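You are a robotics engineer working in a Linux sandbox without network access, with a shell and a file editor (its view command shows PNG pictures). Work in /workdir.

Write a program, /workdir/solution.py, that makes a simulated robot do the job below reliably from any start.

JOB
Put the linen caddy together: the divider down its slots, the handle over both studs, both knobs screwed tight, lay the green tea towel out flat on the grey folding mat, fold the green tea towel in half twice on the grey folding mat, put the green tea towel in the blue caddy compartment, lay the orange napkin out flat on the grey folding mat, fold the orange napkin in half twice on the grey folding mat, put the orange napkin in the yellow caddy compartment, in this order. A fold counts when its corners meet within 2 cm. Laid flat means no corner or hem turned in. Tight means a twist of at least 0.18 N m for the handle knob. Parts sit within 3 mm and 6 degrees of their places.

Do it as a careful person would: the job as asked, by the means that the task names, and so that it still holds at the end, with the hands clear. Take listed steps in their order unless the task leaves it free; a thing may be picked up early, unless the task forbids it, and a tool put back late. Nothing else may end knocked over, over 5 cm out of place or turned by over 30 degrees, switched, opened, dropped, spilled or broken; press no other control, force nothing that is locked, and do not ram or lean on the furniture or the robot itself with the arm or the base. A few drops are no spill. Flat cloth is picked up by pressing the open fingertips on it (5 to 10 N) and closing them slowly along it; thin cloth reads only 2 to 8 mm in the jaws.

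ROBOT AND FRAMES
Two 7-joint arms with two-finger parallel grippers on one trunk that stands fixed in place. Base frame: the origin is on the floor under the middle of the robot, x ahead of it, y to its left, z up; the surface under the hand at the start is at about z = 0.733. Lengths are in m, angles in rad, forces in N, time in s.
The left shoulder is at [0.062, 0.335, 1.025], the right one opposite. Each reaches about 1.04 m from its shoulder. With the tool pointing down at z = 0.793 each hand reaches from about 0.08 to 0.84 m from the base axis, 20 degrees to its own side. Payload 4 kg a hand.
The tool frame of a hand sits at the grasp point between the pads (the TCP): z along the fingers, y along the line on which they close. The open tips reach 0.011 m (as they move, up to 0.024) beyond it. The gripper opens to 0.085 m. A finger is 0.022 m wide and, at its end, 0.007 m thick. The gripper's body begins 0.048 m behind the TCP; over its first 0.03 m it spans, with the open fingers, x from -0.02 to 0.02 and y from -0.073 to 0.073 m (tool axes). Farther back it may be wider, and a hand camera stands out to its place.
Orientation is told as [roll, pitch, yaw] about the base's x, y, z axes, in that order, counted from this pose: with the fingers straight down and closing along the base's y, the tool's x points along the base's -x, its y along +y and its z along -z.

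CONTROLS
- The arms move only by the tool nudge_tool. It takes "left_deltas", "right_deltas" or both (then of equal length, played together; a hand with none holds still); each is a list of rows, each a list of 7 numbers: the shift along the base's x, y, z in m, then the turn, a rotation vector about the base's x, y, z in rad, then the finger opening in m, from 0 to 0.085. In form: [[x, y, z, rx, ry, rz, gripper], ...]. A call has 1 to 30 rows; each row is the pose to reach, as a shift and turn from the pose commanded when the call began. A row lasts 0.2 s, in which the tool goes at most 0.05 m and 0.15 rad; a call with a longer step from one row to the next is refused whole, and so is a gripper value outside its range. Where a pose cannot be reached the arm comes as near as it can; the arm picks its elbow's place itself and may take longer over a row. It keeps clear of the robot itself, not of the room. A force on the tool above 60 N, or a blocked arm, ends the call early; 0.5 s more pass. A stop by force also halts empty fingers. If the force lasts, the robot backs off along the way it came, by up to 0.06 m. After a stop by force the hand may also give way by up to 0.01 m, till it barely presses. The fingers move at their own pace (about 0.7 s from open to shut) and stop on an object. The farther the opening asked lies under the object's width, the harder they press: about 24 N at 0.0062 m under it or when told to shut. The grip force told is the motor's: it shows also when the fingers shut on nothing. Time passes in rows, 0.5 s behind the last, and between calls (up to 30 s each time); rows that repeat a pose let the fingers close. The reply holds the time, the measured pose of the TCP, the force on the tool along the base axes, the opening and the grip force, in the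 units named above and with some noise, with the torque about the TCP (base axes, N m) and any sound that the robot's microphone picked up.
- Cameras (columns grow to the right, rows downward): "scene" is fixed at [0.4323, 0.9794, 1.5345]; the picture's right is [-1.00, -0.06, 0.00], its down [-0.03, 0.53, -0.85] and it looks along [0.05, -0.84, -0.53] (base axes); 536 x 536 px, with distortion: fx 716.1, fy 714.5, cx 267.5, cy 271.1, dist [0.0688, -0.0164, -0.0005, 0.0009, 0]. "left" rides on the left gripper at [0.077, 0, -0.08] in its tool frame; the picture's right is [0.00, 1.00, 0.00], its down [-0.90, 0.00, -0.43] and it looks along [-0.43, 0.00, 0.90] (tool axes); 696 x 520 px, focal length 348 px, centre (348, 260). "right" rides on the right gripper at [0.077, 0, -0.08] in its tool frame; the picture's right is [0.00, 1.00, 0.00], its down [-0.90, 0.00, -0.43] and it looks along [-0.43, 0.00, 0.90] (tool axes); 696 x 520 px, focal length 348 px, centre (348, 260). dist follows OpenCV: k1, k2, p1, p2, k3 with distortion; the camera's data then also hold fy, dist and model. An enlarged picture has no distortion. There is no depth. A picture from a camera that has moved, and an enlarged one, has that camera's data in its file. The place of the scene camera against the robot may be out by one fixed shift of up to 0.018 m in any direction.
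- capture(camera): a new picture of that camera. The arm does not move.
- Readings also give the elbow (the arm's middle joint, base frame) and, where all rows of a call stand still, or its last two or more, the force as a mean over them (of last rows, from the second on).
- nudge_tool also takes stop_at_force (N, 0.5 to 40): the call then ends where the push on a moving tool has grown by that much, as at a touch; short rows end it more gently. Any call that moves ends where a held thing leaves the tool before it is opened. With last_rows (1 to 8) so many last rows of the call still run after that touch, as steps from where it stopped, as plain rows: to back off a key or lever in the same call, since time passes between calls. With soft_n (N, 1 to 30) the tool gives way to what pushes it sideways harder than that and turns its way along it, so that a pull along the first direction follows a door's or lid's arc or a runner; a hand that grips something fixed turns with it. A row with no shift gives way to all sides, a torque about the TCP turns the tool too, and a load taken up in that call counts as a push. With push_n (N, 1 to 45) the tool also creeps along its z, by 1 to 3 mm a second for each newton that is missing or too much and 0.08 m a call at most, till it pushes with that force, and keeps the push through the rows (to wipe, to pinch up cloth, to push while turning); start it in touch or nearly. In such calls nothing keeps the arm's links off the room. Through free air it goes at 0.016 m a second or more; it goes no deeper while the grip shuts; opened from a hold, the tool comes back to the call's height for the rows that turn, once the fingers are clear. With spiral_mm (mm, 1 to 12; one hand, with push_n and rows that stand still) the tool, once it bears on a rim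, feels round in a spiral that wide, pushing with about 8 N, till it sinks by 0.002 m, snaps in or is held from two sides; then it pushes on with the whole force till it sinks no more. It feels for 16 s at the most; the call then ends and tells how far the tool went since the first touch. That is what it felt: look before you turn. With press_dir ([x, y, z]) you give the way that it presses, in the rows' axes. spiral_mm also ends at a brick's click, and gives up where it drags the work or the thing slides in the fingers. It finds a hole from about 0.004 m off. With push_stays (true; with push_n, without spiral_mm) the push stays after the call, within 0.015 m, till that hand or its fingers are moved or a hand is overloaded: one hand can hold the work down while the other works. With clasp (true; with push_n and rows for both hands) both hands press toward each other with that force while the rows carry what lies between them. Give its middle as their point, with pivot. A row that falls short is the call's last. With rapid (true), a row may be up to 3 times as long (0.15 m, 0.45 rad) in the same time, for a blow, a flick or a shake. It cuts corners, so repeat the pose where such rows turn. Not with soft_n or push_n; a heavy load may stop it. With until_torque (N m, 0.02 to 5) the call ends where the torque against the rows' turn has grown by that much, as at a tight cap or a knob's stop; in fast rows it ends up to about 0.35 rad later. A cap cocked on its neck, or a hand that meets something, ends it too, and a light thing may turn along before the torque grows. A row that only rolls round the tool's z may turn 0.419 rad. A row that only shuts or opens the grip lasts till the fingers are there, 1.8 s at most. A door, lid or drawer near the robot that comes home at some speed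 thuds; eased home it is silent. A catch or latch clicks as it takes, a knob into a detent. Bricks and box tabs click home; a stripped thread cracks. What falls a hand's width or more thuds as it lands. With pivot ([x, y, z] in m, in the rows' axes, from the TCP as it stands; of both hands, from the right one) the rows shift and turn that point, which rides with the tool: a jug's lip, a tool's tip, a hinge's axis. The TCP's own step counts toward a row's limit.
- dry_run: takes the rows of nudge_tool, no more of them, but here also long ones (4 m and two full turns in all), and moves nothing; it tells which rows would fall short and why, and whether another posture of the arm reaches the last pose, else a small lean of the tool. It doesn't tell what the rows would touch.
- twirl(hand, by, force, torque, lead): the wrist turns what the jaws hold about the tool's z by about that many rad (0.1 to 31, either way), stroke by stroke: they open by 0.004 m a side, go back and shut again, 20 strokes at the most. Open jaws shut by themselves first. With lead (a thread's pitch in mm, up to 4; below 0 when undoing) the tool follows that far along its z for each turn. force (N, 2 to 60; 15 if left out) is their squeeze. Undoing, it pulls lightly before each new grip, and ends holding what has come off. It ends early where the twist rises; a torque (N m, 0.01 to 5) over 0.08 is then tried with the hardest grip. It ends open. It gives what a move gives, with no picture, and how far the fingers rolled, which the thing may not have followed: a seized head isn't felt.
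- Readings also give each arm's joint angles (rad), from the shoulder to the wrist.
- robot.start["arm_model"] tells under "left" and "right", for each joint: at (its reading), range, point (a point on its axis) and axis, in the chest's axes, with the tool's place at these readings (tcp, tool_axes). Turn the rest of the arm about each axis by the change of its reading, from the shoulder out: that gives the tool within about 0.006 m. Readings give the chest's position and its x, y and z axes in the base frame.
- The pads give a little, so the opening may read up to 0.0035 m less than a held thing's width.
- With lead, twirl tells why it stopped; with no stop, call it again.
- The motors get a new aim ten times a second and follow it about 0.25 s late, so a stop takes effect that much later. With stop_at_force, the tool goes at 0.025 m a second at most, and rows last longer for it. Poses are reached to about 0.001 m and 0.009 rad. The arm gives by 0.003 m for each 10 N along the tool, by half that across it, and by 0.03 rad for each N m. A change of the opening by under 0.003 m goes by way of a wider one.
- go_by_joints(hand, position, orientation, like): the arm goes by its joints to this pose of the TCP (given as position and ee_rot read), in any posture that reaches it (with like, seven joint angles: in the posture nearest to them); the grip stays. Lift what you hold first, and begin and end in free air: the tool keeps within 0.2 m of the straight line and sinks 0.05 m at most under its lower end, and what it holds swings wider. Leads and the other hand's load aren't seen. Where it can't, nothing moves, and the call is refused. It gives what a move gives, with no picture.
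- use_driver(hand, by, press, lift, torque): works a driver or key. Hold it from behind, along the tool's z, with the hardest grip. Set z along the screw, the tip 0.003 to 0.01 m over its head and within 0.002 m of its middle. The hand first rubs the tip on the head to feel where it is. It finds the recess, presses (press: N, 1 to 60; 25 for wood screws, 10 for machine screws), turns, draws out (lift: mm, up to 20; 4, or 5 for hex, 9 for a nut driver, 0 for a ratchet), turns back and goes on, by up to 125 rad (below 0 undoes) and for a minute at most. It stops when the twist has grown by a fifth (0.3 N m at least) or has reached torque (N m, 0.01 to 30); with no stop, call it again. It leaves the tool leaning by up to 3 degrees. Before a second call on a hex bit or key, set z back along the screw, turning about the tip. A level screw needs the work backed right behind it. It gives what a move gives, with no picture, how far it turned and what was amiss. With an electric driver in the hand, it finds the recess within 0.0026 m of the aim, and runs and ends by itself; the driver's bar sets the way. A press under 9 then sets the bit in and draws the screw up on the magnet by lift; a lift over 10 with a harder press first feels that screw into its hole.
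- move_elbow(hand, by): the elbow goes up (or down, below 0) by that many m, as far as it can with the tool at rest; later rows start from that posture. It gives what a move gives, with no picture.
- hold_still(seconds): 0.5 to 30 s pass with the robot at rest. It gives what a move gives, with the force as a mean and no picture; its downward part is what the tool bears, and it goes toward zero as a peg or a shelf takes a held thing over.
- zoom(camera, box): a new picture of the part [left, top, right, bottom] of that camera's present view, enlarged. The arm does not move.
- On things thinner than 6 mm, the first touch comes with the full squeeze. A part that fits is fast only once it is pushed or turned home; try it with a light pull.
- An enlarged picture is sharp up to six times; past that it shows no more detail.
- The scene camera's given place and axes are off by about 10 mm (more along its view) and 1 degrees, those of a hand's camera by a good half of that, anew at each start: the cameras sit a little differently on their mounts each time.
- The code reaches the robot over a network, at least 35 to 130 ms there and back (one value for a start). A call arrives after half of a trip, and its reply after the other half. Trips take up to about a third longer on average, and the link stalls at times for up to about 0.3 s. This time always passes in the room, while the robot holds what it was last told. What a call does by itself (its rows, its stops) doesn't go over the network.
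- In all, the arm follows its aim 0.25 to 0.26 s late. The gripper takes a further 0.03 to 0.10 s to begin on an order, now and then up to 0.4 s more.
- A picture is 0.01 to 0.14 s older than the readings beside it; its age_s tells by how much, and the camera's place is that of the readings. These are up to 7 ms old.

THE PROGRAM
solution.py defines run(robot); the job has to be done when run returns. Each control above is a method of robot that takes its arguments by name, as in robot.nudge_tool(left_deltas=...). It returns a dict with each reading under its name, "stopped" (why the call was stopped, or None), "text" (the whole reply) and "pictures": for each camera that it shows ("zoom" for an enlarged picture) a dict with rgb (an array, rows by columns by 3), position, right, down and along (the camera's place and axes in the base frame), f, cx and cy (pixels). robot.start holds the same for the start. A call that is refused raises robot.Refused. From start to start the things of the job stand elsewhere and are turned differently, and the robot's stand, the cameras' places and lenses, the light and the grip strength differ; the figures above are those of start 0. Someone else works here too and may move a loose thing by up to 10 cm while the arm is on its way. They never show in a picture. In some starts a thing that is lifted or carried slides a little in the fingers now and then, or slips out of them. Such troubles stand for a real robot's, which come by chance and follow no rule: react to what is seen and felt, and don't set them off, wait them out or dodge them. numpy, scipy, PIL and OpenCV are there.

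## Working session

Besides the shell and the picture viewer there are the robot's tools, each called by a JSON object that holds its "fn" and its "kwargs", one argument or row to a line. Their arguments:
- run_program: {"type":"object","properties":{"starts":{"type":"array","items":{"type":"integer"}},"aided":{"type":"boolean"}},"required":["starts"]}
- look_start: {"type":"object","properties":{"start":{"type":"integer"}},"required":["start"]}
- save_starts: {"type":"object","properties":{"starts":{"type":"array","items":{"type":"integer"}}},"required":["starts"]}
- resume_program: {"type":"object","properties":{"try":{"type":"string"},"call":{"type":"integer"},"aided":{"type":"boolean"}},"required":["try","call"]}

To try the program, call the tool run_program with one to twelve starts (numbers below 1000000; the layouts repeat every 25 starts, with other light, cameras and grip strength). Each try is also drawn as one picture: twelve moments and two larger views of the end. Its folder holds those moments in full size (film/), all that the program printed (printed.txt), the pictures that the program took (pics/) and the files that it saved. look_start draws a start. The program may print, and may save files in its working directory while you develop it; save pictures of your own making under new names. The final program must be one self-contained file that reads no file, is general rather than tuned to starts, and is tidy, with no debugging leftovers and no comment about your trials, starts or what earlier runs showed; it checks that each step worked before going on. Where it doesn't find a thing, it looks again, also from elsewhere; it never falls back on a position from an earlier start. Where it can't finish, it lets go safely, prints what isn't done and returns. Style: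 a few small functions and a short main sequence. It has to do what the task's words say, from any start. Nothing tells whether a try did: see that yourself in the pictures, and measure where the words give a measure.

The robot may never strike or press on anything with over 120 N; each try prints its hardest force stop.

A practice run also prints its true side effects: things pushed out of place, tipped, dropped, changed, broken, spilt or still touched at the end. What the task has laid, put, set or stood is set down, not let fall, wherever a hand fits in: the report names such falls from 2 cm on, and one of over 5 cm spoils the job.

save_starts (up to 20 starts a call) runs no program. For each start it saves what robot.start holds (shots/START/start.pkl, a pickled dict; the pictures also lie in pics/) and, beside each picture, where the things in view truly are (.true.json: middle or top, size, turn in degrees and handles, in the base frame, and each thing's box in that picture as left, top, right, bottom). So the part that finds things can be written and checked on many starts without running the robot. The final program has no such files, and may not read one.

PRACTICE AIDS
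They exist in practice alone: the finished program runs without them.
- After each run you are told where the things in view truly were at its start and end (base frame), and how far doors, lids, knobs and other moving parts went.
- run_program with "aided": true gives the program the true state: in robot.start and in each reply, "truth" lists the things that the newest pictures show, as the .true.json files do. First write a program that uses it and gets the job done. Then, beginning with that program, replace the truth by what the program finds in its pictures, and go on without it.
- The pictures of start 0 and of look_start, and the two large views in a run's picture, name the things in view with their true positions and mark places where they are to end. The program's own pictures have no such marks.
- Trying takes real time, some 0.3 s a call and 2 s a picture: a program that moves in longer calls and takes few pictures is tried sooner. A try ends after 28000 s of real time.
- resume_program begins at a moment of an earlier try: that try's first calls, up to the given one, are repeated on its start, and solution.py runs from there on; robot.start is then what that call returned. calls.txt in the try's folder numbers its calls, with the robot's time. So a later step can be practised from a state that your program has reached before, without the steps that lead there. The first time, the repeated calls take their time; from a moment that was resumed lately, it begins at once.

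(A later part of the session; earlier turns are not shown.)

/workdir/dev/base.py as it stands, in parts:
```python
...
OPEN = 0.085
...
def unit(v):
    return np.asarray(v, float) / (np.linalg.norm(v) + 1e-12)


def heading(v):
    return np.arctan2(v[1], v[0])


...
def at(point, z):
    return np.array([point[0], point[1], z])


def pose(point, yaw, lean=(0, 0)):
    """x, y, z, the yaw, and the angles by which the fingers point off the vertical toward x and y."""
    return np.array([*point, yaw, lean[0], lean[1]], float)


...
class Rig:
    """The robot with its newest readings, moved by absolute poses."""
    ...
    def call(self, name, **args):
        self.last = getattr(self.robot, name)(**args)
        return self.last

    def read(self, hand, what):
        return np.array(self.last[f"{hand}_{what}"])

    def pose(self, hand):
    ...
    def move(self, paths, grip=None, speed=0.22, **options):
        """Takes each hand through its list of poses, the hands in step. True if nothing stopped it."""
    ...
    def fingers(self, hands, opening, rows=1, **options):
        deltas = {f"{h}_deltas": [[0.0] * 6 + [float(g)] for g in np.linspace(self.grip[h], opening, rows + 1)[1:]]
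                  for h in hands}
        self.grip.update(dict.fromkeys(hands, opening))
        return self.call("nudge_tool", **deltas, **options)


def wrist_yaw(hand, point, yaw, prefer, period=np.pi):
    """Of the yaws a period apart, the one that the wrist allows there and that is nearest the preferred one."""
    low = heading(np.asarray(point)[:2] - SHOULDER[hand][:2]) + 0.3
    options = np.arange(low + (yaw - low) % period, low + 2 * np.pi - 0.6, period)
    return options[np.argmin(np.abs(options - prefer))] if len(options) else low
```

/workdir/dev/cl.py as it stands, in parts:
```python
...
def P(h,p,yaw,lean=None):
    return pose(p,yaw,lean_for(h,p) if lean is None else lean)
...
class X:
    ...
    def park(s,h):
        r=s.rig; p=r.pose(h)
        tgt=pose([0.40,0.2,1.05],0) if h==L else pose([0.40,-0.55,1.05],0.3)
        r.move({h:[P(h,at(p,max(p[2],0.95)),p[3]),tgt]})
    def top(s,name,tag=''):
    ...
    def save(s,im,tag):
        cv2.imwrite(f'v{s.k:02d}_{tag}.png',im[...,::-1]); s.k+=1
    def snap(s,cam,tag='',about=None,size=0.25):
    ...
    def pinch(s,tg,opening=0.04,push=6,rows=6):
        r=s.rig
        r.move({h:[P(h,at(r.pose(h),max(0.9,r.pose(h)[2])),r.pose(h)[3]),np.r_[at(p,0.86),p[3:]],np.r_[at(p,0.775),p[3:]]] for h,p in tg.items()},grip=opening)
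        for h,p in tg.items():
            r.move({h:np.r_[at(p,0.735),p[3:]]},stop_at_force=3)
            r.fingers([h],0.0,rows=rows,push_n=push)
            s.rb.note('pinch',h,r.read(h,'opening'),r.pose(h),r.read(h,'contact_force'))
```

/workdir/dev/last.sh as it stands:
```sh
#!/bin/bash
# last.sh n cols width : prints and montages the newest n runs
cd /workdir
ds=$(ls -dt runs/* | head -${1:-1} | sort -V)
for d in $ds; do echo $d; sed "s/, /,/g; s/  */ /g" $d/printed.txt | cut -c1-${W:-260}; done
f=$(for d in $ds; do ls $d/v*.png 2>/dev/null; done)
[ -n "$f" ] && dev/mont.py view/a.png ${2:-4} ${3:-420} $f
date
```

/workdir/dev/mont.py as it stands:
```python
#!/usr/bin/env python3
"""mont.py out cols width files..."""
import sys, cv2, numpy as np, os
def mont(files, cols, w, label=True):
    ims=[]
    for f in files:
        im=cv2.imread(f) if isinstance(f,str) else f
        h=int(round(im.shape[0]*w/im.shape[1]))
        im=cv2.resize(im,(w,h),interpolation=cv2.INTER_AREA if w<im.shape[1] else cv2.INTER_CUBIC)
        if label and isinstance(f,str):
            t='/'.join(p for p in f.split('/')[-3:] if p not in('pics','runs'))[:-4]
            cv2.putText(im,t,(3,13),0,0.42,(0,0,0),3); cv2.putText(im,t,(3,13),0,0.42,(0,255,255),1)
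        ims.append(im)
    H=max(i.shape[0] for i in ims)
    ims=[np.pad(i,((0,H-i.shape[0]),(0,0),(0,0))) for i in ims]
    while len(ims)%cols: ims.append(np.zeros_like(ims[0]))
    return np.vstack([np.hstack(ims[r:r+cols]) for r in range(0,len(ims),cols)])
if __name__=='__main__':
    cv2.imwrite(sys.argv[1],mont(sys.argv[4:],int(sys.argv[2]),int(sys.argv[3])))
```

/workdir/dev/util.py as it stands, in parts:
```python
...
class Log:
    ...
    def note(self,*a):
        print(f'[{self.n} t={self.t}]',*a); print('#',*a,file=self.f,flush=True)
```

```bash
cd /workdir; dev/last.sh 1 5 380
```

```text
runs/006_start0
[5 t=87.5] pinch left 0.0033 [ 0.533 0.1501 0.7554 1.442 -0.0004 -0.003 ] [-0.6 -0.1 5.8]
[11 t=94.9] [[0.54,-0.007,0.841],[0.451,0.069,0.731],[0.432,0.146,0.964],[0.445,0.052,1.195]] [0.451 0.0516 1.2193 0. 0. 0. ] 0.0032
[15 t=98.8] [[0.543,0.098,0.841],[0.434,0.057,0.731],[0.361,0.078,0.962],[0.447,0.045,1.195]] [ 0.4504 0.0503 1.2197 1.002 -0.0042 0.0027] 0.0028
[19 t=102.7] [[0.462,0.154,0.842],[0.432,0.042,0.732],[0.379,-0.013,0.962],[0.453,0.043,1.196]] [0.4499 0.0495 1.2208 1.997 0.0028 0.0035] 0.0028
[25 t=122.6] [[0.497,-0.218,0.742],[0.512,-0.153,0.734],[0.361,-0.196,0.734],[0.406,0.013,0.768]] 0.33 0.776 {}
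[28 t=139.4] pinch right 0.0071 [ 0.5049 -0.1403 0.7611 3.7052 0.0061 -0.0021] [ 0.5 -0.8 6.5]
[36 t=154.9] [[0.359,-0.277,0.977],[0.496,-0.248,0.951],[0.342,-0.266,1.078],[0.457,-0.194,1.023]] [ 0.4504 -0.2502 1.2191 3.7022 -0.0025 -0.0016] 0.0033
[40 t=158.8] [[0.423,-0.333,0.976],[0.474,-0.207,0.953],[0.405,-0.347,1.078],[0.407,-0.209,1.027]] [ 0.4499 -0.2496 1.2216 4.7032 0. 0. ] 0.0033
[45 t=174.3] [[0.396,-0.283,0.734],[0.541,-0.256,0.734],[0.344,-0.248,0.734],[0.46,-0.188,0.734]] 0.23 0.784 {}
144.2962830066681 
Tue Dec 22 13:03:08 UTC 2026
```

View /workdir/view/a.png

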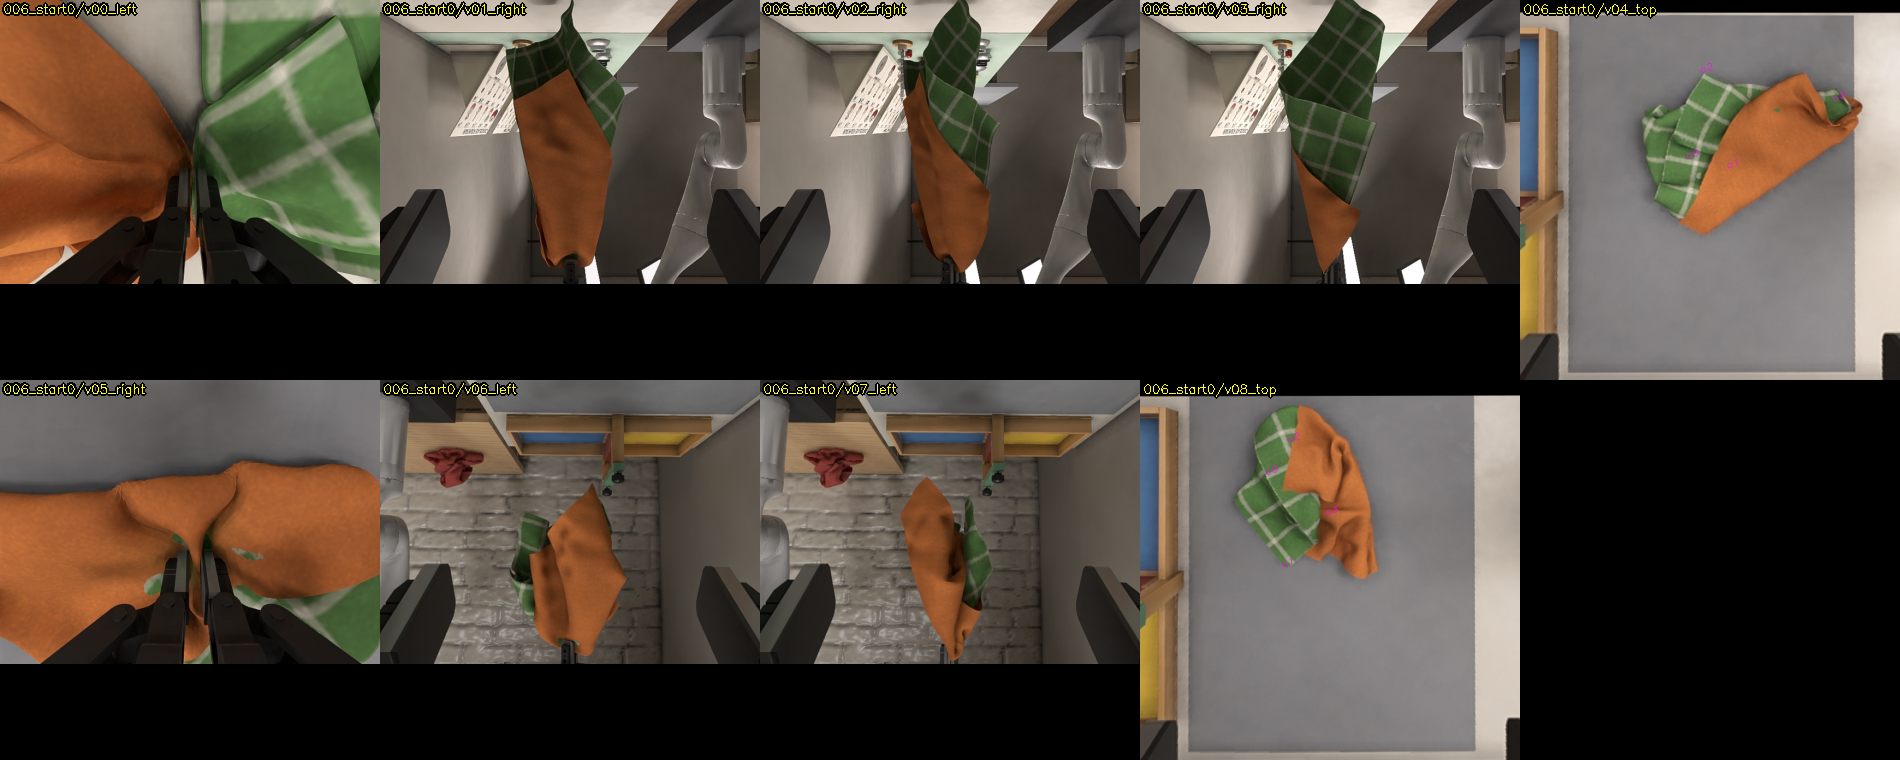

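```bash
cd /workdir; head -3 runs/006_start0/calls.txt; tail -1 runs/006_start0/calls.txt; cat > solution.py <<'EOF'
import sys; sys.path.insert(0,'/workdir/dev')
from cl import *; from util import *
def run(robot):
    rb=Log(robot); rig=Rig(rb); x=X(rig,rb,[0.55,-0.185,0.733])
    rb.capture(camera='scene')
    for name,k in (('green tea towel',2),):
        t=rb.truth[name]; c=np.array([0.514,0.046,0.73]); d=unit(at(np.array(t['centre'])-c,0))
        g=c+0.015*d
        rig.move({R:pose([0.45,-0.45,1.0],np.pi/2,(0,1.1))},grip=OPEN)
        x.pinch({L:P(L,g,wrist_yaw(L,g,heading(d)+np.pi/2,0))},0.05)
        x.snap(L)
        y=rig.pose(L)[3]
        rig.move({L:[P(L,at(g,1.0),y),P(L,[0.45,0.05,1.27],y)]})
        for yy in (0,1.0,2.0):
            rig.move({L:[P(L,[0.45,0.05,1.27],yy)]}); rig.call('hold_still',seconds=1)
            x.snap(R,about=[0.45,0.05,1.0]); rb.note(rb.truth[name]['own_corners'],rig.pose(L),rig.read(L,'opening'))
        x.park(R)
        rig.move({L:[P(L,[0.5,-0.36,1.24],2.0),P(L,[0.5,-0.36,1.17],2.0),P(L,[0.38,0.05,0.77],2.0)]},speed=0.15)
        rig.fingers([L],0.04)
        C=x.top(name)
        c=C[(k+2)%4]; d=unit(at(C[k]-c,0)); g=c+0.015*d
        x.pinch({R:P(R,g,wrist_yaw(R,g,heading(d)+np.pi/2,1.5))},0.05)
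        x.snap(R)
        y=rig.pose(R)[3]
        rig.move({R:[P(R,at(g,1.0),y),P(R,[0.45,-0.25,1.27],y)]})
        rig.move({L:pose([0.45,0.25,1.05],-np.pi/2+2*np.pi,(0,-1.0))},grip=OPEN)
        for yy in (y,y+1.0):
            rig.move({R:[P(R,[0.45,-0.25,1.27],yy)]}); rig.call('hold_still',seconds=1)
            x.snap(L,about=[0.45,-0.25,1.0]); rb.note(rb.truth[name]['own_corners'],rig.pose(R),rig.read(R,'opening'))
        rig.move({R:[P(R,[0.74,-0.2,1.25],y),P(R,[0.74,-0.2,1.19],y),P(R,[0.35,-0.2,0.8],y),P(R,[0.30,-0.2,0.77],y)]},speed=0.15)
        rig.fingers([R],0.04)
        C=x.top(name)
    print(time.time()-rb.t0,' '*3000)
EOF
```

```text
1 3.6 s nudge_tool
2 3.7 s capture
3 3.7 s zoom
97 174.3 s capture
```

{"fn": "resume_program", "kwargs": {
  "try": "005_start0",
  "call": 52,
  "aided": true
}}

```text
start 0: the program ran to its end; ended at 171 s after 46 calls; force stops 0; side effects: none; picture: runs/007_start0/film.png
truly, at the start (base frame, m): caddy divider middle [0.62, -0.285, 0.761], turned -97.0 degrees; caddy handle middle [0.44, -0.12, 0.741], turned 177.0 degrees; handle knob middle [0.746, -0.272, 0.744], turned -176.0 degrees; handle knob middle [0.509, -0.248, 0.744], turned 71.0 degrees; green tea towel middle [0.402, 0.168, 0.746], its own corners [[0.376, 0.258, 0.731], [0.34, 0.185, 0.733], [0.513, 0.074, 0.731], [0.547, 0.149, 0.732]], 29% lying open; grey folding mat top [0.55, -0.185, 0.733], turned -90.0 degrees; blue caddy compartment top [0.429, -0.545, 0.736], turned -90.0 degrees; orange napkin middle [0.663, 0.147, 0.747], its own corners [[0.707, 0.174, 0.731], [0.751, 0.106, 0.731], [0.601, 0.043, 0.731], [0.611, 0.263, 0.731]], 33% lying open; yellow caddy compartment top [0.672, -0.545, 0.736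], turned -90.0 degrees; linen caddy middle [0.54, -0.545, 0.805], turned -90.0 degrees; fountain tower middle [0.49, 0.378, 0.797], turned -90.0 degrees; fountain auger middle [0.585, 0.398, 0.819], turned -90.0 degrees; small tier middle [0.375, 0.393, 0.743], turned -90.0 degrees; peg stand middle [0.585, 0.398, 0.741], turned -90.0 degrees
truly, at the end (base frame, m): caddy divider middle [0.561, -0.545, 0.764], turned -90.0 degrees; caddy handle middle [0.561, -0.544, 0.858], turned 90.0 degrees; handle knob middle [0.56, -0.662, 0.883], turned -143.0 degrees; handle knob middle [0.56, -0.428, 0.883], turned 104.0 degrees; green tea towel middle [0.475, -0.193, 0.742], its own corners [[0.284, -0.257, 0.735], [0.4, -0.233, 0.742], [0.696, -0.184, 0.735], [0.636, -0.236, 0.734]], 35% lying open; grey folding mat top [0.55, -0.185, 0.733], turned -90.0 degrees; blue caddy compartment top [0.429, -0.545, 0.736], turned -90.0 degrees; orange napkin middle [0.662, 0.146, 0.746], its own corners [[0.707, 0.174, 0.731], [0.751, 0.106, 0.731], [0.601, 0.043, 0.731], [0.602, 0.265, 0.731]], 34% lying open; yellow caddy compartment top [0.672, -0.545, 0.736], turned -90.0 degrees; fountain tower middle [0.49, 0.378, 0.797], turned -90.0 degrees; fountain auger middle [0.585, 0.398, 0.819], turned -90.0 degrees; small tier middle [0.375, 0.393, 0.743], turned -90.0 degrees; peg stand middle [0.585, 0.398, 0.741], turned -90.0 degrees
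```

```bash
cd /workdir; dev/last.sh 1 5 380
```

```text
runs/007_start0
[5 t=86.4] pinch left 0.003 [ 0.5046 0.0564 0.7563 0.745 0.0076 -0.0053] [-0.4 -0.6 6.1]
[11 t=93.0] [[0.502,0.054,0.789],[0.407,-0.004,0.864],[0.475,0.047,1.245],[0.51,0.068,1.02]] [ 0.4514 0.0506 1.2694 0.0005 0.1382 -0.0933] 0.003
[15 t=97.0] [[0.477,0.088,0.788],[0.474,-0.015,0.864],[0.466,0.065,1.242],[0.48,0.088,1.016]] [ 0.4496 0.0509 1.2691 0.998 0.1304 -0.0985] 0.0028
[19 t=101.0] [[0.424,0.077,0.79],[0.523,0.038,0.869],[0.446,0.068,1.239],[0.439,0.082,1.015]] [ 0.4499 0.0501 1.2709 1.9959 0.1342 -0.0942] 0.0028
[26 t=122.7] [[0.459,-0.352,0.737],[0.564,-0.286,0.734],[0.404,0.081,0.731],[0.406,-0.066,0.734]] 0.39 0.772 {}
[29 t=133.4] pinch right 0.0025 [ 0.4576 -0.3343 0.7598 3.2652 0.001 0.0001] [1.2 0.7 4.8]
[37 t=150.0] [[0.478,-0.265,1.183],[0.432,-0.296,1.128],[0.467,-0.256,0.813],[0.375,-0.283,0.834]] [ 0.4481 -0.2563 1.2657 3.2662 -0.0005 0.004 ] 0.0025
[41 t=153.9] [[0.474,-0.239,1.18],[0.476,-0.283,1.132],[0.462,-0.228,0.817],[0.441,-0.302,0.833]] [ 0.4491 -0.248 1.2692 4.1991 0.0136 0.0038] 0.0025
[46 t=170.9] [[0.284,-0.257,0.735],[0.4,-0.233,0.742],[0.696,-0.184,0.735],[0.636,-0.236,0.734]] 0.35 0.765 {}
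104.72590565681458 
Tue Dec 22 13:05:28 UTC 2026
```

View /workdir/view/a.png

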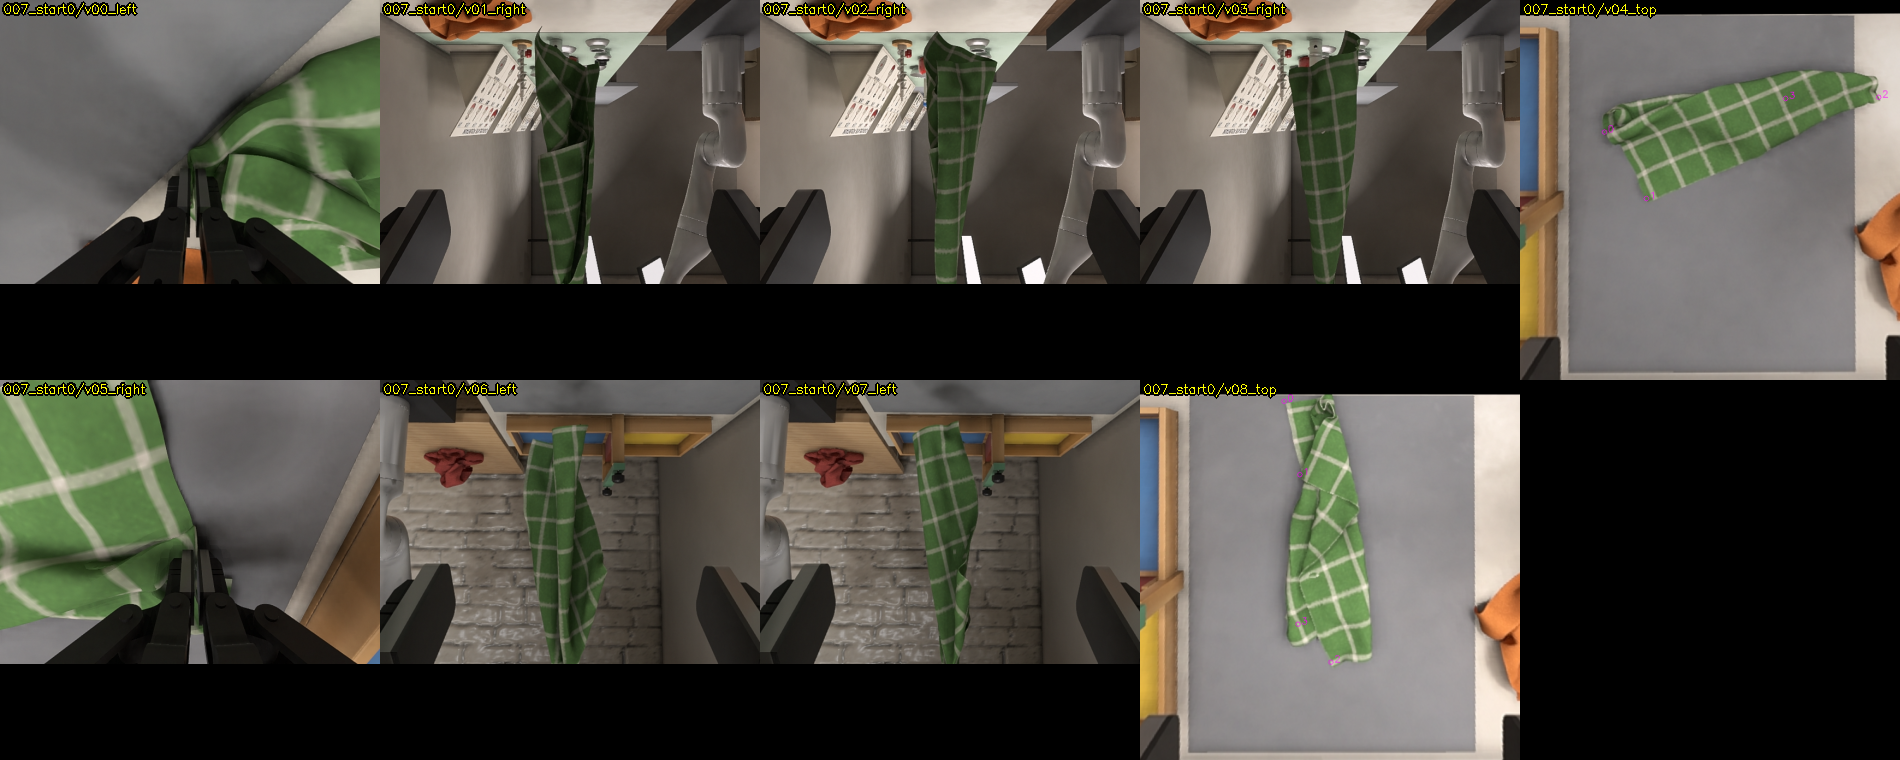

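```bash
cd /workdir; cat > solution.py <<'EOF'
import sys; sys.path.insert(0,'/workdir/dev')
from cl import *; from util import *
def run(robot):
    rb=Log(robot); rig=Rig(rb); x=X(rig,rb,[0.55,-0.185,0.733])
    name='green tea towel'
    YL=1.5*np.pi; YR=np.pi/2
    rig.move({L:[P(L,[0.45,0.0,1.37],YL)]}); rig.call('hold_still',seconds=1)
    rb.capture(camera=R); C=np.array(rb.truth[name]['own_corners']); c=C[np.argmin(C[:,2])]+[0,0,0.015]
    rig.move({R:pose(c+[0,-0.12,0.02],YR,(0,1.25))},grip=0.07); x.snap(R)
    rig.move({R:pose(c+[0,-0.005,0.0],YR,(0,1.25))},speed=0.1); x.snap(R)
    rig.fingers([R],0.0); x.snap(R); rb.note(rb.truth[name]['own_corners'],rig.pose(R),rig.read(R,'opening'))
    rig.move({L:pose([0.5,0.08,1.05],YL,(0,-0.5)),R:pose([0.5,-0.30,1.05],YR,(0,0.5))})
    for d in (0.42,0.45,0.47,0.48,0.49):
        rig.move({L:pose([0.5,-0.30+d,1.05],YL,(0,-0.5))}); r=rig.call('hold_still',seconds=0.5)
        rb.note(d,r['left_mean force'],r['right_mean force'],r['left_opening'],r['right_opening'],rb.truth[name]['own_corners'])
        if abs(r['right_mean force'][1])>1.5: break
    x.snap('scene',about=[0.5,-0.1,0.95],size=0.3)
    path=[[0.6,1.0],[0.6,0.98],[0.40,0.79],[0.34,0.765]]
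    rig.move({L:[pose([a,-0.31+d,b],YL,(0,-0.5)) for a,b in path],R:[pose([a,-0.30,b],YR,(0,0.5)) for a,b in path]},speed=0.15)
    x.snap('scene',about=[0.45,-0.1,0.75],size=0.3)
    rig.fingers([L,R],0.04)
    x.top(name)
    print(time.time()-rb.t0,' '*3000)
EOF
```

```text
(no output)
```

{"fn": "resume_program", "kwargs": {
  "try": "007_start0",
  "call": 71,
  "aided": true
}}

```text
start 0: the program ran to its end; ended at 138 s after 28 calls; force stops 0; side effects: green towel is still touched; picture: runs/008_start0/film.png
truly, at the start (base frame, m): caddy divider middle [0.62, -0.285, 0.761], turned -97.0 degrees; caddy handle middle [0.44, -0.12, 0.741], turned 177.0 degrees; handle knob middle [0.746, -0.272, 0.744], turned -176.0 degrees; handle knob middle [0.509, -0.248, 0.744], turned 71.0 degrees; green tea towel middle [0.402, 0.168, 0.746], its own corners [[0.376, 0.258, 0.731], [0.34, 0.185, 0.733], [0.513, 0.074, 0.731], [0.547, 0.149, 0.732]], 29% lying open; grey folding mat top [0.55, -0.185, 0.733], turned -90.0 degrees; blue caddy compartment top [0.429, -0.545, 0.736], turned -90.0 degrees; orange napkin middle [0.663, 0.147, 0.747], its own corners [[0.707, 0.174, 0.731], [0.751, 0.106, 0.731], [0.601, 0.043, 0.731], [0.611, 0.263, 0.731]], 33% lying open; yellow caddy compartment top [0.672, -0.545, 0.736], turned -90.0 degrees; linen caddy middle [0.54, -0.545, 0.805], turned -90.0 degrees; fountain tower middle [0.49, 0.378, 0.797], turned -90.0 degrees; fountain auger middle [0.585, 0.398, 0.819], turned -90.0 degrees; small tier middle [0.375, 0.393, 0.743], turned -90.0 degrees; peg stand middle [0.585, 0.398, 0.741], turned -90.0 degrees
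truly, at the end (base frame, m): caddy divider middle [0.561, -0.545, 0.764], turned -90.0 degrees; caddy handle middle [0.561, -0.544, 0.858], turned 90.0 degrees; handle knob middle [0.56, -0.662, 0.883], turned -143.0 degrees; handle knob middle [0.56, -0.428, 0.883], turned 104.0 degrees; green tea towel middle [0.379, -0.058, 0.737], its own corners [[0.305, -0.306, 0.736], [0.55, -0.148, 0.734], [0.305, 0.147, 0.731], [0.413, -0.028, 0.734]], 55% lying open; grey folding mat top [0.55, -0.185, 0.733], turned -90.0 degrees; blue caddy compartment top [0.429, -0.545, 0.736], turned -90.0 degrees; orange napkin middle [0.662, 0.146, 0.746], its own corners [[0.707, 0.174, 0.731], [0.751, 0.106, 0.731], [0.601, 0.043, 0.731], [0.602, 0.265, 0.731]], 34% lying open; yellow caddy compartment top [0.672, -0.545, 0.736], turned -90.0 degrees; small tier middle [0.375, 0.393, 0.743], turned -90.0 degrees; fountain tower middle [0.49, 0.378, 0.797], turned -90.0 degrees; fountain auger middle [0.585, 0.398, 0.819], turned -90.0 degrees; peg stand middle [0.585, 0.398, 0.741], turned -90.0 degrees
```

```bash
cd /workdir; dev/last.sh 1 3 500
```

```text
runs/008_start0
[9 t=114.3] [[0.477,-0.063,0.891],[0.405,0.034,0.967],[0.458,-0.033,1.352],[0.514,-0.046,1.139]] [ 0.4767 -0.0616 0.907 1.5731 -0.0012 1.251 ] 0.0015
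[12 t=119.4] 0.42 [-0.23,-0.26,-0.38] [0.14,0.22,-0.2] 0.0024 0.0015 [[0.499,-0.309,1.039],[0.489,-0.198,0.811],[0.499,0.085,1.039],[0.526,-0.102,1.009]]
[14 t=121.2] 0.45 [-0.37,-0.44,-0.03] [0.2,0.44,-0.17] 0.0024 0.0015 [[0.499,-0.309,1.039],[0.493,-0.174,0.818],[0.501,0.116,1.036],[0.443,-0.001,0.852]]
[16 t=123.2] 0.47 [-0.13,-1.29,-0.08] [-0.18,1.48,-0.55] 0.0024 0.0015 [[0.499,-0.308,1.039],[0.495,-0.153,0.827],[0.499,0.136,1.037],[0.452,0.009,0.859]]
[18 t=125.1] 0.48 [-0.11,-1.28,-0.06] [0.15,1.41,-0.28] 0.0024 0.0015 [[0.499,-0.309,1.039],[0.495,-0.15,0.828],[0.5,0.145,1.041],[0.442,0.014,0.869]]
[20 t=126.9] 0.49 [-0.14,-1.72,0.02] [0.27,1.92,-0.17] 0.0024 0.0015 [[0.499,-0.308,1.039],[0.496,-0.146,0.83],[0.5,0.155,1.039],[0.455,0.02,0.866]]
[28 t=138.1] [[0.305,-0.306,0.736],[0.55,-0.148,0.734],[0.305,0.147,0.731],[0.413,-0.028,0.734]] 0.55 0.756 {}
52.3103814125061 
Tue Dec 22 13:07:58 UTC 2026
```

View /workdir/view/a.png

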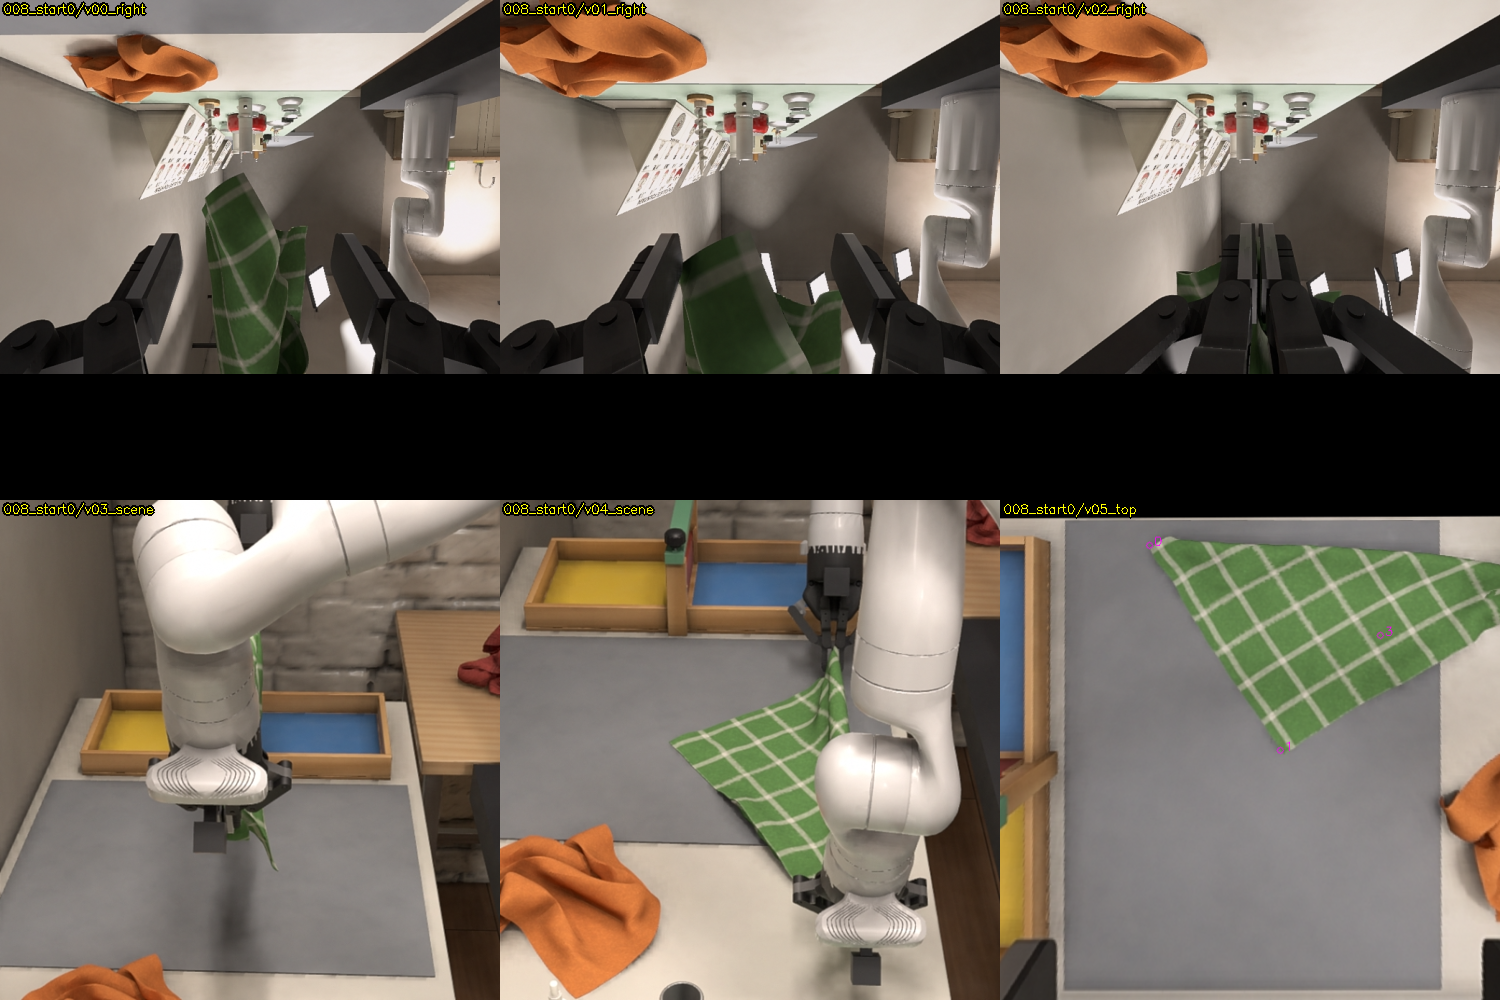

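```bash
cd /workdir; cat > solution.py <<'EOF'
import sys; sys.path.insert(0,'/workdir/dev')
from cl import *; from util import *
def run(robot):
    rb=Log(robot); rig=Rig(rb); x=X(rig,rb,[0.55,-0.185,0.733])
    name='green tea towel'
    rb.capture(camera=R); C=np.array(rb.truth[name]['own_corners'])
    e=unit(at(C[1]-C[0],0)); n=np.array([-e[1],e[0],0])
    gl=C[1]+0.022*unit(n-e); gr=C[0]+0.025*unit(n*0.5+e)
    x.pinch({L:P(L,gl,wrist_yaw(L,gl,heading(n-e)+np.pi/2,0)),R:P(R,gr,wrist_yaw(R,gr,heading(n*0.5+e),1))},0.05)
    x.snap(L); x.snap(R)
    yl,yr=rig.pose(L)[3],rig.pose(R)[3]; t=np.pi/2-heading(e)
    rig.move({L:P(L,at(gl,1.15),yl),R:P(R,at(gr,1.15),yr)})
    x.snap(L); x.snap(R);rb.note(rb.truth[name]['own_corners'],rig.pose(L),rig.pose(R))
    yl+=t; yr+=t
    for d in (0.25,0.26,0.27,0.28,0.29):
        rig.move({L:P(L,[0.55,-0.13+d/2,1.2],yl),R:P(R,[0.55,-0.13-d/2,1.2],yr)}); r=rig.call('hold_still',seconds=0.5)
        rb.note(d,r['left_mean force'],r['right_mean force'],r['left_opening'],r['right_opening'],rb.truth[name]['own_corners'])
        if abs(r['right_mean force'][1])>0.8: break
    path=[[0.72,1.2],[0.72,1.16],[0.40,0.82],[0.33,0.765]]
    rig.move({L:[P(L,[a,-0.13+d/2,b],yl) for a,b in path],R:[P(R,[a,-0.13-d/2,b],yr) for a,b in path]},speed=0.15)
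    rb.note(rb.truth[name]['own_corners'],rig.pose(L),rig.pose(R))
    rig.fingers([L,R],0.05,rows=4)
    x.snap(L); x.snap(R)
    rig.move({h:rig.pose(h)+[0,0,0.1,0,0,0] for h in (L,R)})
    x.top(name)
    print(time.time()-rb.t0,' '*3000)
EOF
```

```text
(no output)
```

{"fn": "resume_program", "kwargs": {
  "try": "008_start0",
  "call": 99,
  "aided": true
}}

```text
start 0: the program ran to its end; ended at 183 s after 23 calls; force stops 0; side effects: none; picture: runs/009_start0/film.png
truly, at the start (base frame, m): caddy divider middle [0.62, -0.285, 0.761], turned -97.0 degrees; caddy handle middle [0.44, -0.12, 0.741], turned 177.0 degrees; handle knob middle [0.746, -0.272, 0.744], turned -176.0 degrees; handle knob middle [0.509, -0.248, 0.744], turned 71.0 degrees; green tea towel middle [0.402, 0.168, 0.746], its own corners [[0.376, 0.258, 0.731], [0.34, 0.185, 0.733], [0.513, 0.074, 0.731], [0.547, 0.149, 0.732]], 29% lying open; grey folding mat top [0.55, -0.185, 0.733], turned -90.0 degrees; blue caddy compartment top [0.429, -0.545, 0.736], turned -90.0 degrees; orange napkin middle [0.663, 0.147, 0.747], its own corners [[0.707, 0.174, 0.731], [0.751, 0.106, 0.731], [0.601, 0.043, 0.731], [0.611, 0.263, 0.731]], 33% lying open; yellow caddy compartment top [0.672, -0.545, 0.736], turned -90.0 degrees; linen caddy middle [0.54, -0.545, 0.805], turned -90.0 degrees; fountain tower middle [0.49, 0.378, 0.797], turned -90.0 degrees; fountain auger middle [0.585, 0.398, 0.819], turned -90.0 degrees; small tier middle [0.375, 0.393, 0.743], turned -90.0 degrees; peg stand middle [0.585, 0.398, 0.741], turned -90.0 degrees
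truly, at the end (base frame, m): caddy divider middle [0.561, -0.545, 0.764], turned -90.0 degrees; caddy handle middle [0.561, -0.544, 0.858], turned 90.0 degrees; handle knob middle [0.56, -0.662, 0.883], turned -143.0 degrees; handle knob middle [0.56, -0.428, 0.883], turned 104.0 degrees; green tea towel middle [0.472, -0.121, 0.735], its own corners [[0.341, -0.268, 0.739], [0.337, 0.007, 0.735], [0.682, 0.021, 0.734], [0.66, -0.272, 0.734]], 86% lying open; grey folding mat top [0.55, -0.185, 0.733], turned -90.0 degrees; blue caddy compartment top [0.429, -0.545, 0.736], turned -90.0 degrees; orange napkin middle [0.662, 0.146, 0.746], its own corners [[0.707, 0.174, 0.731], [0.751, 0.106, 0.731], [0.601, 0.043, 0.731], [0.602, 0.265, 0.731]], 34% lying open; yellow caddy compartment top [0.672, -0.545, 0.736], turned -90.0 degrees; fountain tower middle [0.49, 0.378, 0.797], turned -90.0 degrees; small tier middle [0.375, 0.393, 0.743], turned -90.0 degrees; fountain auger middle [0.585, 0.398, 0.819], turned -90.0 degrees; peg stand middle [0.585, 0.398, 0.741], turned -90.0 degrees
```

```bash
cd /workdir; dev/last.sh 1 4 440
```

```text
runs/009_start0
[4 t=151.3] pinch left 0.0025 [ 0.5287 -0.1444 0.7583 1.356 0.0009 0.0039] [-0.4 -0.2 6.2]
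[6 t=156.2] pinch right 0.0024 [ 0.3192 -0.2852 0.7583 1.033 0.0051 0.0028] [ 0.1 -0.2 6.5]
[11 t=159.2] [[0.308,-0.302,1.128],[0.535,-0.148,1.128],[0.543,-0.163,0.762],[0.314,-0.294,0.781]] [ 0.5285 -0.1417 1.1502 1.3523 0.2489 -0.2549] [ 0.3181 -0.2859 1.1485 1.032 -0.0055 -0.0014]
[13 t=163.2] 0.25 [0.18,-0.19,0.0] [0.11,0.23,-0.12] 0.0025 0.0021 [[0.555,-0.272,1.181],[0.555,-0.01,1.175],[0.556,-0.001,0.803],[0.562,-0.272,0.833]]
[15 t=165.1] 0.26 [0.04,-1.55,-0.21] [0.14,0.89,-0.29] 0.0025 0.0021 [[0.559,-0.275,1.179],[0.555,-0.002,1.177],[0.547,0.005,0.804],[0.535,-0.269,0.829]]
[16 t=170.8] [[0.339,-0.273,0.742],[0.33,0.0,0.74],[0.682,0.021,0.734],[0.66,-0.272,0.734]] [ 0.3298 -0.0009 0.7642 2.351 -0.0014 0.0014] [ 0.3311 -0.2563 0.763 2.031 0.0013 -0.0027]
[23 t=182.9] [[0.341,-0.268,0.739],[0.337,0.007,0.735],[0.682,0.021,0.734],[0.66,-0.272,0.734]] 0.86 0.757 {}
47.366764307022095 
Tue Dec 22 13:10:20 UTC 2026
```

View /workdir/view/a.png

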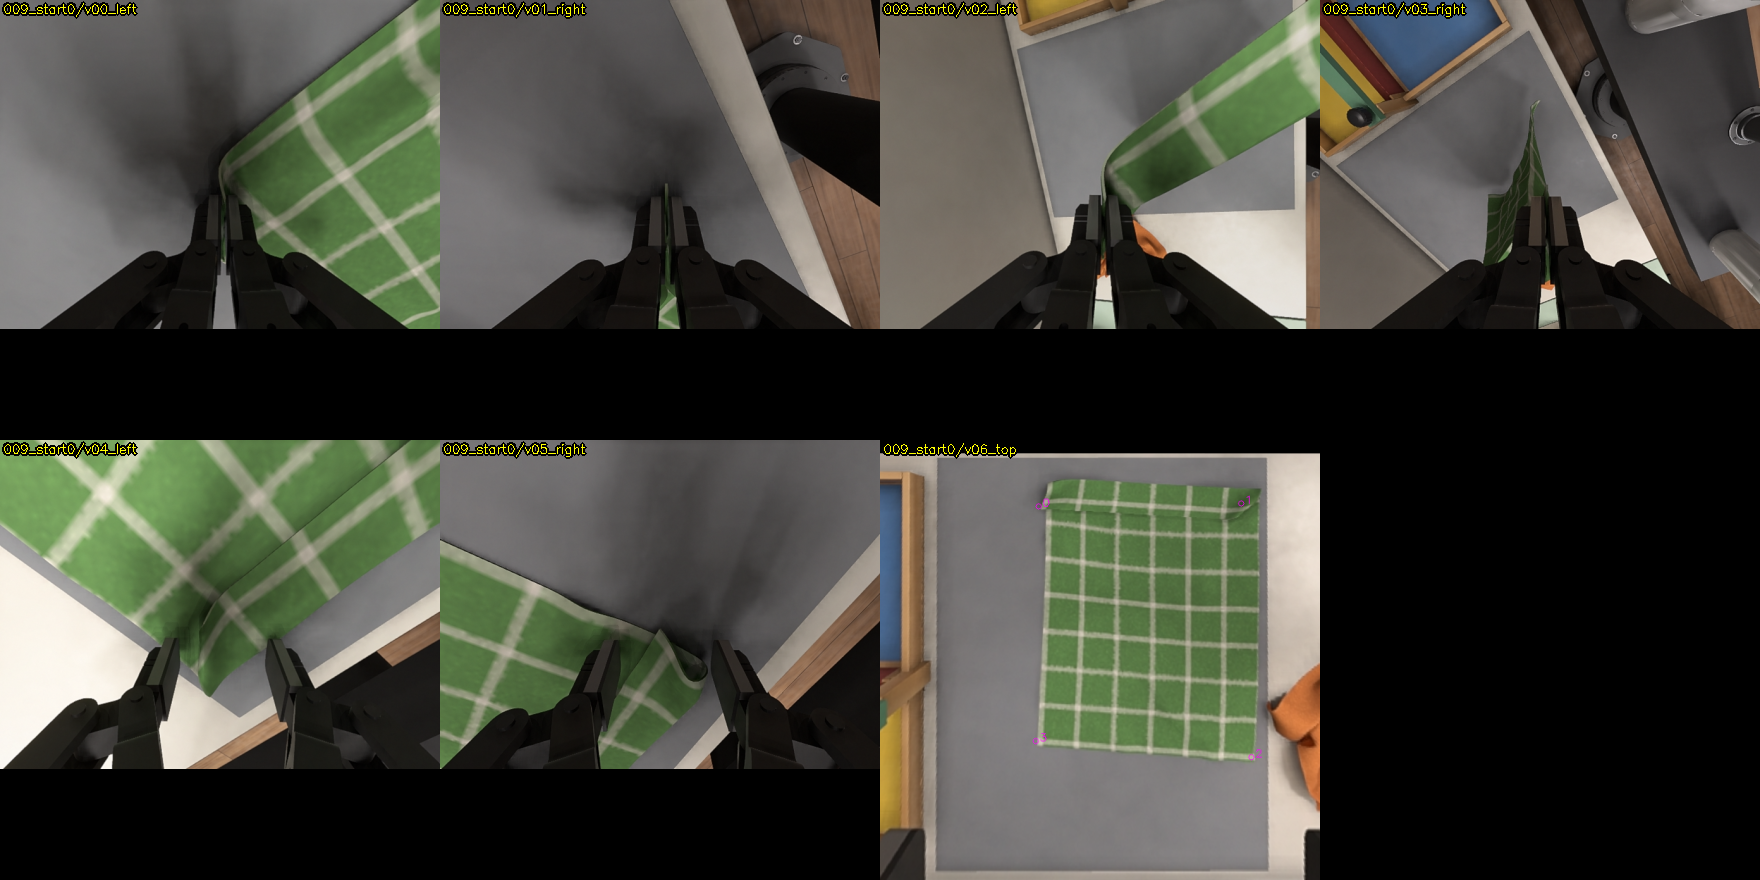

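```bash
cd /workdir; cat >> dev/cl.py <<'EOF'
    def edge(s,tg,e=0.02,g=0.015,push=6,rows=6,hold=1.0,zoom=True):
        """tg: hand -> (edge point, inward dir, yaw preference)"""
        r=s.rig; w=e+g
        ps={h:P(h,at(p+d*(e-w/2),0.75),wrist_yaw(h,p,heading(d)+np.pi/2,y)) for h,(p,d,y) in tg.items()}
        r.move({h:[P(h,at(r.pose(h),max(0.86,r.pose(h)[2])),r.pose(h)[3]),np.r_[at(p,0.86),p[3:]],np.r_[at(p,0.775),p[3:]]] for h,p in ps.items()},grip=w)
        for h,p in ps.items():
            r.move({h:np.r_[at(p,0.735),p[3:]]},stop_at_force=3)
            d=tg[h][1]
            r.call('nudge_tool',push_n=push,**{h+'_deltas':[[0,0,0,0,0,0,w]]*3+[[*(d*hold*w/2*k/rows),0,0,0,w*(1-k/rows)] for k in range(1,rows+1)]}); r.grip[h]=0.0
            s.rb.note('pinch',h,r.read(h,'opening'),r.pose(h),r.read(h,'contact_force'))
            if zoom: s.jaws(h)
    def jaws(s,h): s.save(s.rb.zoom(camera=h,box=[248,240,448,440])['pictures']['zoom']['rgb'],h)
    def arc(s,tg,frac=0.3,zend=0.764,speed=0.12):
        r=s.rig; paths={}
        for h,b in tg.items():
            a=r.pose(h); D=np.linalg.norm(b[:2]-a[:2])
            paths[h]=[P(h,at(a[:2]+(b[:2]-a[:2])*u,zend+v*D),a[3]) for u,v in ((0.05,0.1),(frac,frac),(0.5,frac),(0.9,0.04),(1,0))]
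        r.move(paths,speed=speed)
EOF
cat > solution.py <<'EOF'
import sys; sys.path.insert(0,'/workdir/dev')
from cl import *; from util import *
def run(robot):
    rb=Log(robot); rig=Rig(rb); x=X(rig,rb,[0.55,-0.185,0.733])
    name='green tea towel'; d=0.257
    yl,yr=rig.pose(L)[3],rig.pose(R)[3]
    rig.move({L:P(L,[0.78,-0.14+d/2,1.19],yl),R:P(R,[0.78,-0.14-d/2,1.19],yr)}); rig.call('hold_still',seconds=1)
    path=[[0.77,1.16],[0.42,0.80],[0.37,0.775],[0.31,0.765]]
    rig.move({L:[P(L,[a,-0.14+d/2,b],yl) for a,b in path],R:[P(R,[a,-0.14-d/2,b],yr) for a,b in path]},speed=0.15)
    rb.capture(camera=R); rb.note(rb.truth[name]['own_corners'],rig.pose(L),rig.pose(R))
    rig.fingers([L,R],0.05,rows=4)
    rig.move({h:rig.pose(h)+[0,0,0.1,0,0,0] for h in (L,R)})
    C=x.top(name)
    e=unit(at(C[1]-C[0],0)); n=unit(at(C[2]-C[1],0))
    x.edge({L:(C[1]-0.018*e,n,np.pi*1.5),R:(C[0]+0.018*e,n,np.pi/2)})
    x.arc({L:C[2]-0.018*e-0.02*n,R:C[3]+0.018*e-0.02*n})
    rb.note(rb.truth[name]['own_corners'],rig.pose(L),rig.pose(R))
    rig.fingers([L,R],0.05,rows=4); x.jaws(L); x.jaws(R)
    rig.move({h:rig.pose(h)+[0,0,0.1,0,0,0] for h in (L,R)})
    C=x.top(name)
    a=(C[1]+C[2])/2-0.098*n; b=(C[0]+C[3])/2-0.098*n
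    x.edge({R:(a,-e,np.pi)},e=0.025)
    x.arc({R:b+0.025*e},zend=0.768)
    rb.note(rb.truth[name]['own_corners'],rig.pose(R)); x.snap(R)
    rig.fingers([R],0.05,rows=4); x.jaws(R)
    rig.move({h:rig.pose(h)+[0,0,0.1,0,0,0] for h in (R,)})
    C=x.top(name)
    print(time.time()-rb.t0,' '*3000)
EOF
```

```text
(no output)
```

{"fn": "resume_program", "kwargs": {
  "try": "009_start0",
  "call": 114,
  "aided": true
}}

```text
start 0: the program ran to its end; ended at 242 s after 37 calls; force stops 0; side effects: none; picture: runs/010_start0/film.png
truly, at the start (base frame, m): caddy divider middle [0.62, -0.285, 0.761], turned -97.0 degrees; caddy handle middle [0.44, -0.12, 0.741], turned 177.0 degrees; handle knob middle [0.746, -0.272, 0.744], turned -176.0 degrees; handle knob middle [0.509, -0.248, 0.744], turned 71.0 degrees; green tea towel middle [0.402, 0.168, 0.746], its own corners [[0.376, 0.258, 0.731], [0.34, 0.185, 0.733], [0.513, 0.074, 0.731], [0.547, 0.149, 0.732]], 29% lying open; grey folding mat top [0.55, -0.185, 0.733], turned -90.0 degrees; blue caddy compartment top [0.429, -0.545, 0.736], turned -90.0 degrees; orange napkin middle [0.663, 0.147, 0.747], its own corners [[0.707, 0.174, 0.731], [0.751, 0.106, 0.731], [0.601, 0.043, 0.731], [0.611, 0.263, 0.731]], 33% lying open; yellow caddy compartment top [0.672, -0.545, 0.736], turned -90.0 degrees; linen caddy middle [0.54, -0.545, 0.805], turned -90.0 degrees; fountain tower middle [0.49, 0.378, 0.797], turned -90.0 degrees; fountain auger middle [0.585, 0.398, 0.819], turned -90.0 degrees; small tier middle [0.375, 0.393, 0.743], turned -90.0 degrees; peg stand middle [0.585, 0.398, 0.741], turned -90.0 degrees
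truly, at the end (base frame, m): caddy divider middle [0.561, -0.545, 0.764], turned -90.0 degrees; caddy handle middle [0.561, -0.544, 0.858], turned 90.0 degrees; handle knob middle [0.56, -0.662, 0.883], turned -143.0 degrees; handle knob middle [0.56, -0.428, 0.883], turned 104.0 degrees; green tea towel middle [0.432, -0.2, 0.739], its own corners [[0.31, -0.288, 0.736], [0.357, -0.196, 0.743], [0.52, -0.051, 0.734], [0.633, -0.286, 0.734]], 50% lying open; grey folding mat top [0.55, -0.185, 0.733], turned -90.0 degrees; blue caddy compartment top [0.429, -0.545, 0.736], turned -90.0 degrees; orange napkin middle [0.662, 0.146, 0.746], its own corners [[0.707, 0.174, 0.731], [0.751, 0.106, 0.731], [0.601, 0.043, 0.731], [0.602, 0.265, 0.731]], 34% lying open; yellow caddy compartment top [0.672, -0.545, 0.736], turned -90.0 degrees; fountain tower middle [0.49, 0.378, 0.797], turned -90.0 degrees; small tier middle [0.375, 0.393, 0.743], turned -90.0 degrees; fountain auger middle [0.585, 0.398, 0.819], turned -90.0 degrees; peg stand middle [0.585, 0.398, 0.741], turned -90.0 degrees
```

```bash
cd /workdir; dev/last.sh 1 5 380
```

```text
runs/010_start0
[4 t=173.7] [[0.317,-0.284,0.745],[0.313,-0.009,0.739],[0.665,0.003,0.734],[0.639,-0.289,0.734]] [ 0.3127 -0.0102 0.7627 2.355 0.005 0.0021] [ 0.3088 -0.2676 0.7658 2.031 0.0022 0.0022]
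[9 t=186.3] [[0.32,-0.278,0.74],[0.318,-0.003,0.735],[0.665,0.003,0.734],[0.639,-0.289,0.734]] 0.87 0.757 {}
[13 t=198.9] pinch left 0.005 [ 0.3381 -0.0209 0.7588 4.7282 -0.0019 -0.007 ] [-1.2 -0.5 5.1]
[16 t=203.0] pinch right 0.0001 [ 0.3379 -0.2584 0.7595 1.588 -0.0002 0.009 ] [-0.9 0.8 4.3]
[18 t=204.1] [[0.317,-0.262,0.736],[0.35,-0.013,0.762],[0.665,0.004,0.734],[0.636,-0.287,0.734]] [ 0.3496 -0.0193 0.7833 4.7292 0.0042 -0.0119] [ 0.3489 -0.2596 0.7783 1.586 0.002 0. ]
[26 t=219.4] [[0.317,-0.262,0.736],[0.333,0.001,0.743],[0.665,0.004,0.734],[0.636,-0.287,0.734]] 0.86 0.756 {}
[29 t=229.2] pinch right 0.0051 [ 0.4017 -0.0212 0.7585 3.1482 0.003 0.007 ] [-0.3 1.1 5.1]
[31 t=232.5] [[0.311,-0.287,0.736],[0.363,-0.204,0.742],[0.521,-0.051,0.734],[0.633,-0.286,0.734]] [ 0.3765 -0.2534 0.7644 3.1472 0. -0.005 ]
[37 t=241.9] [[0.31,-0.288,0.736],[0.357,-0.196,0.743],[0.52,-0.051,0.734],[0.633,-0.286,0.734]] 0.5 0.769 {}
89.3574333190918 
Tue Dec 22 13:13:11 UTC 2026
```

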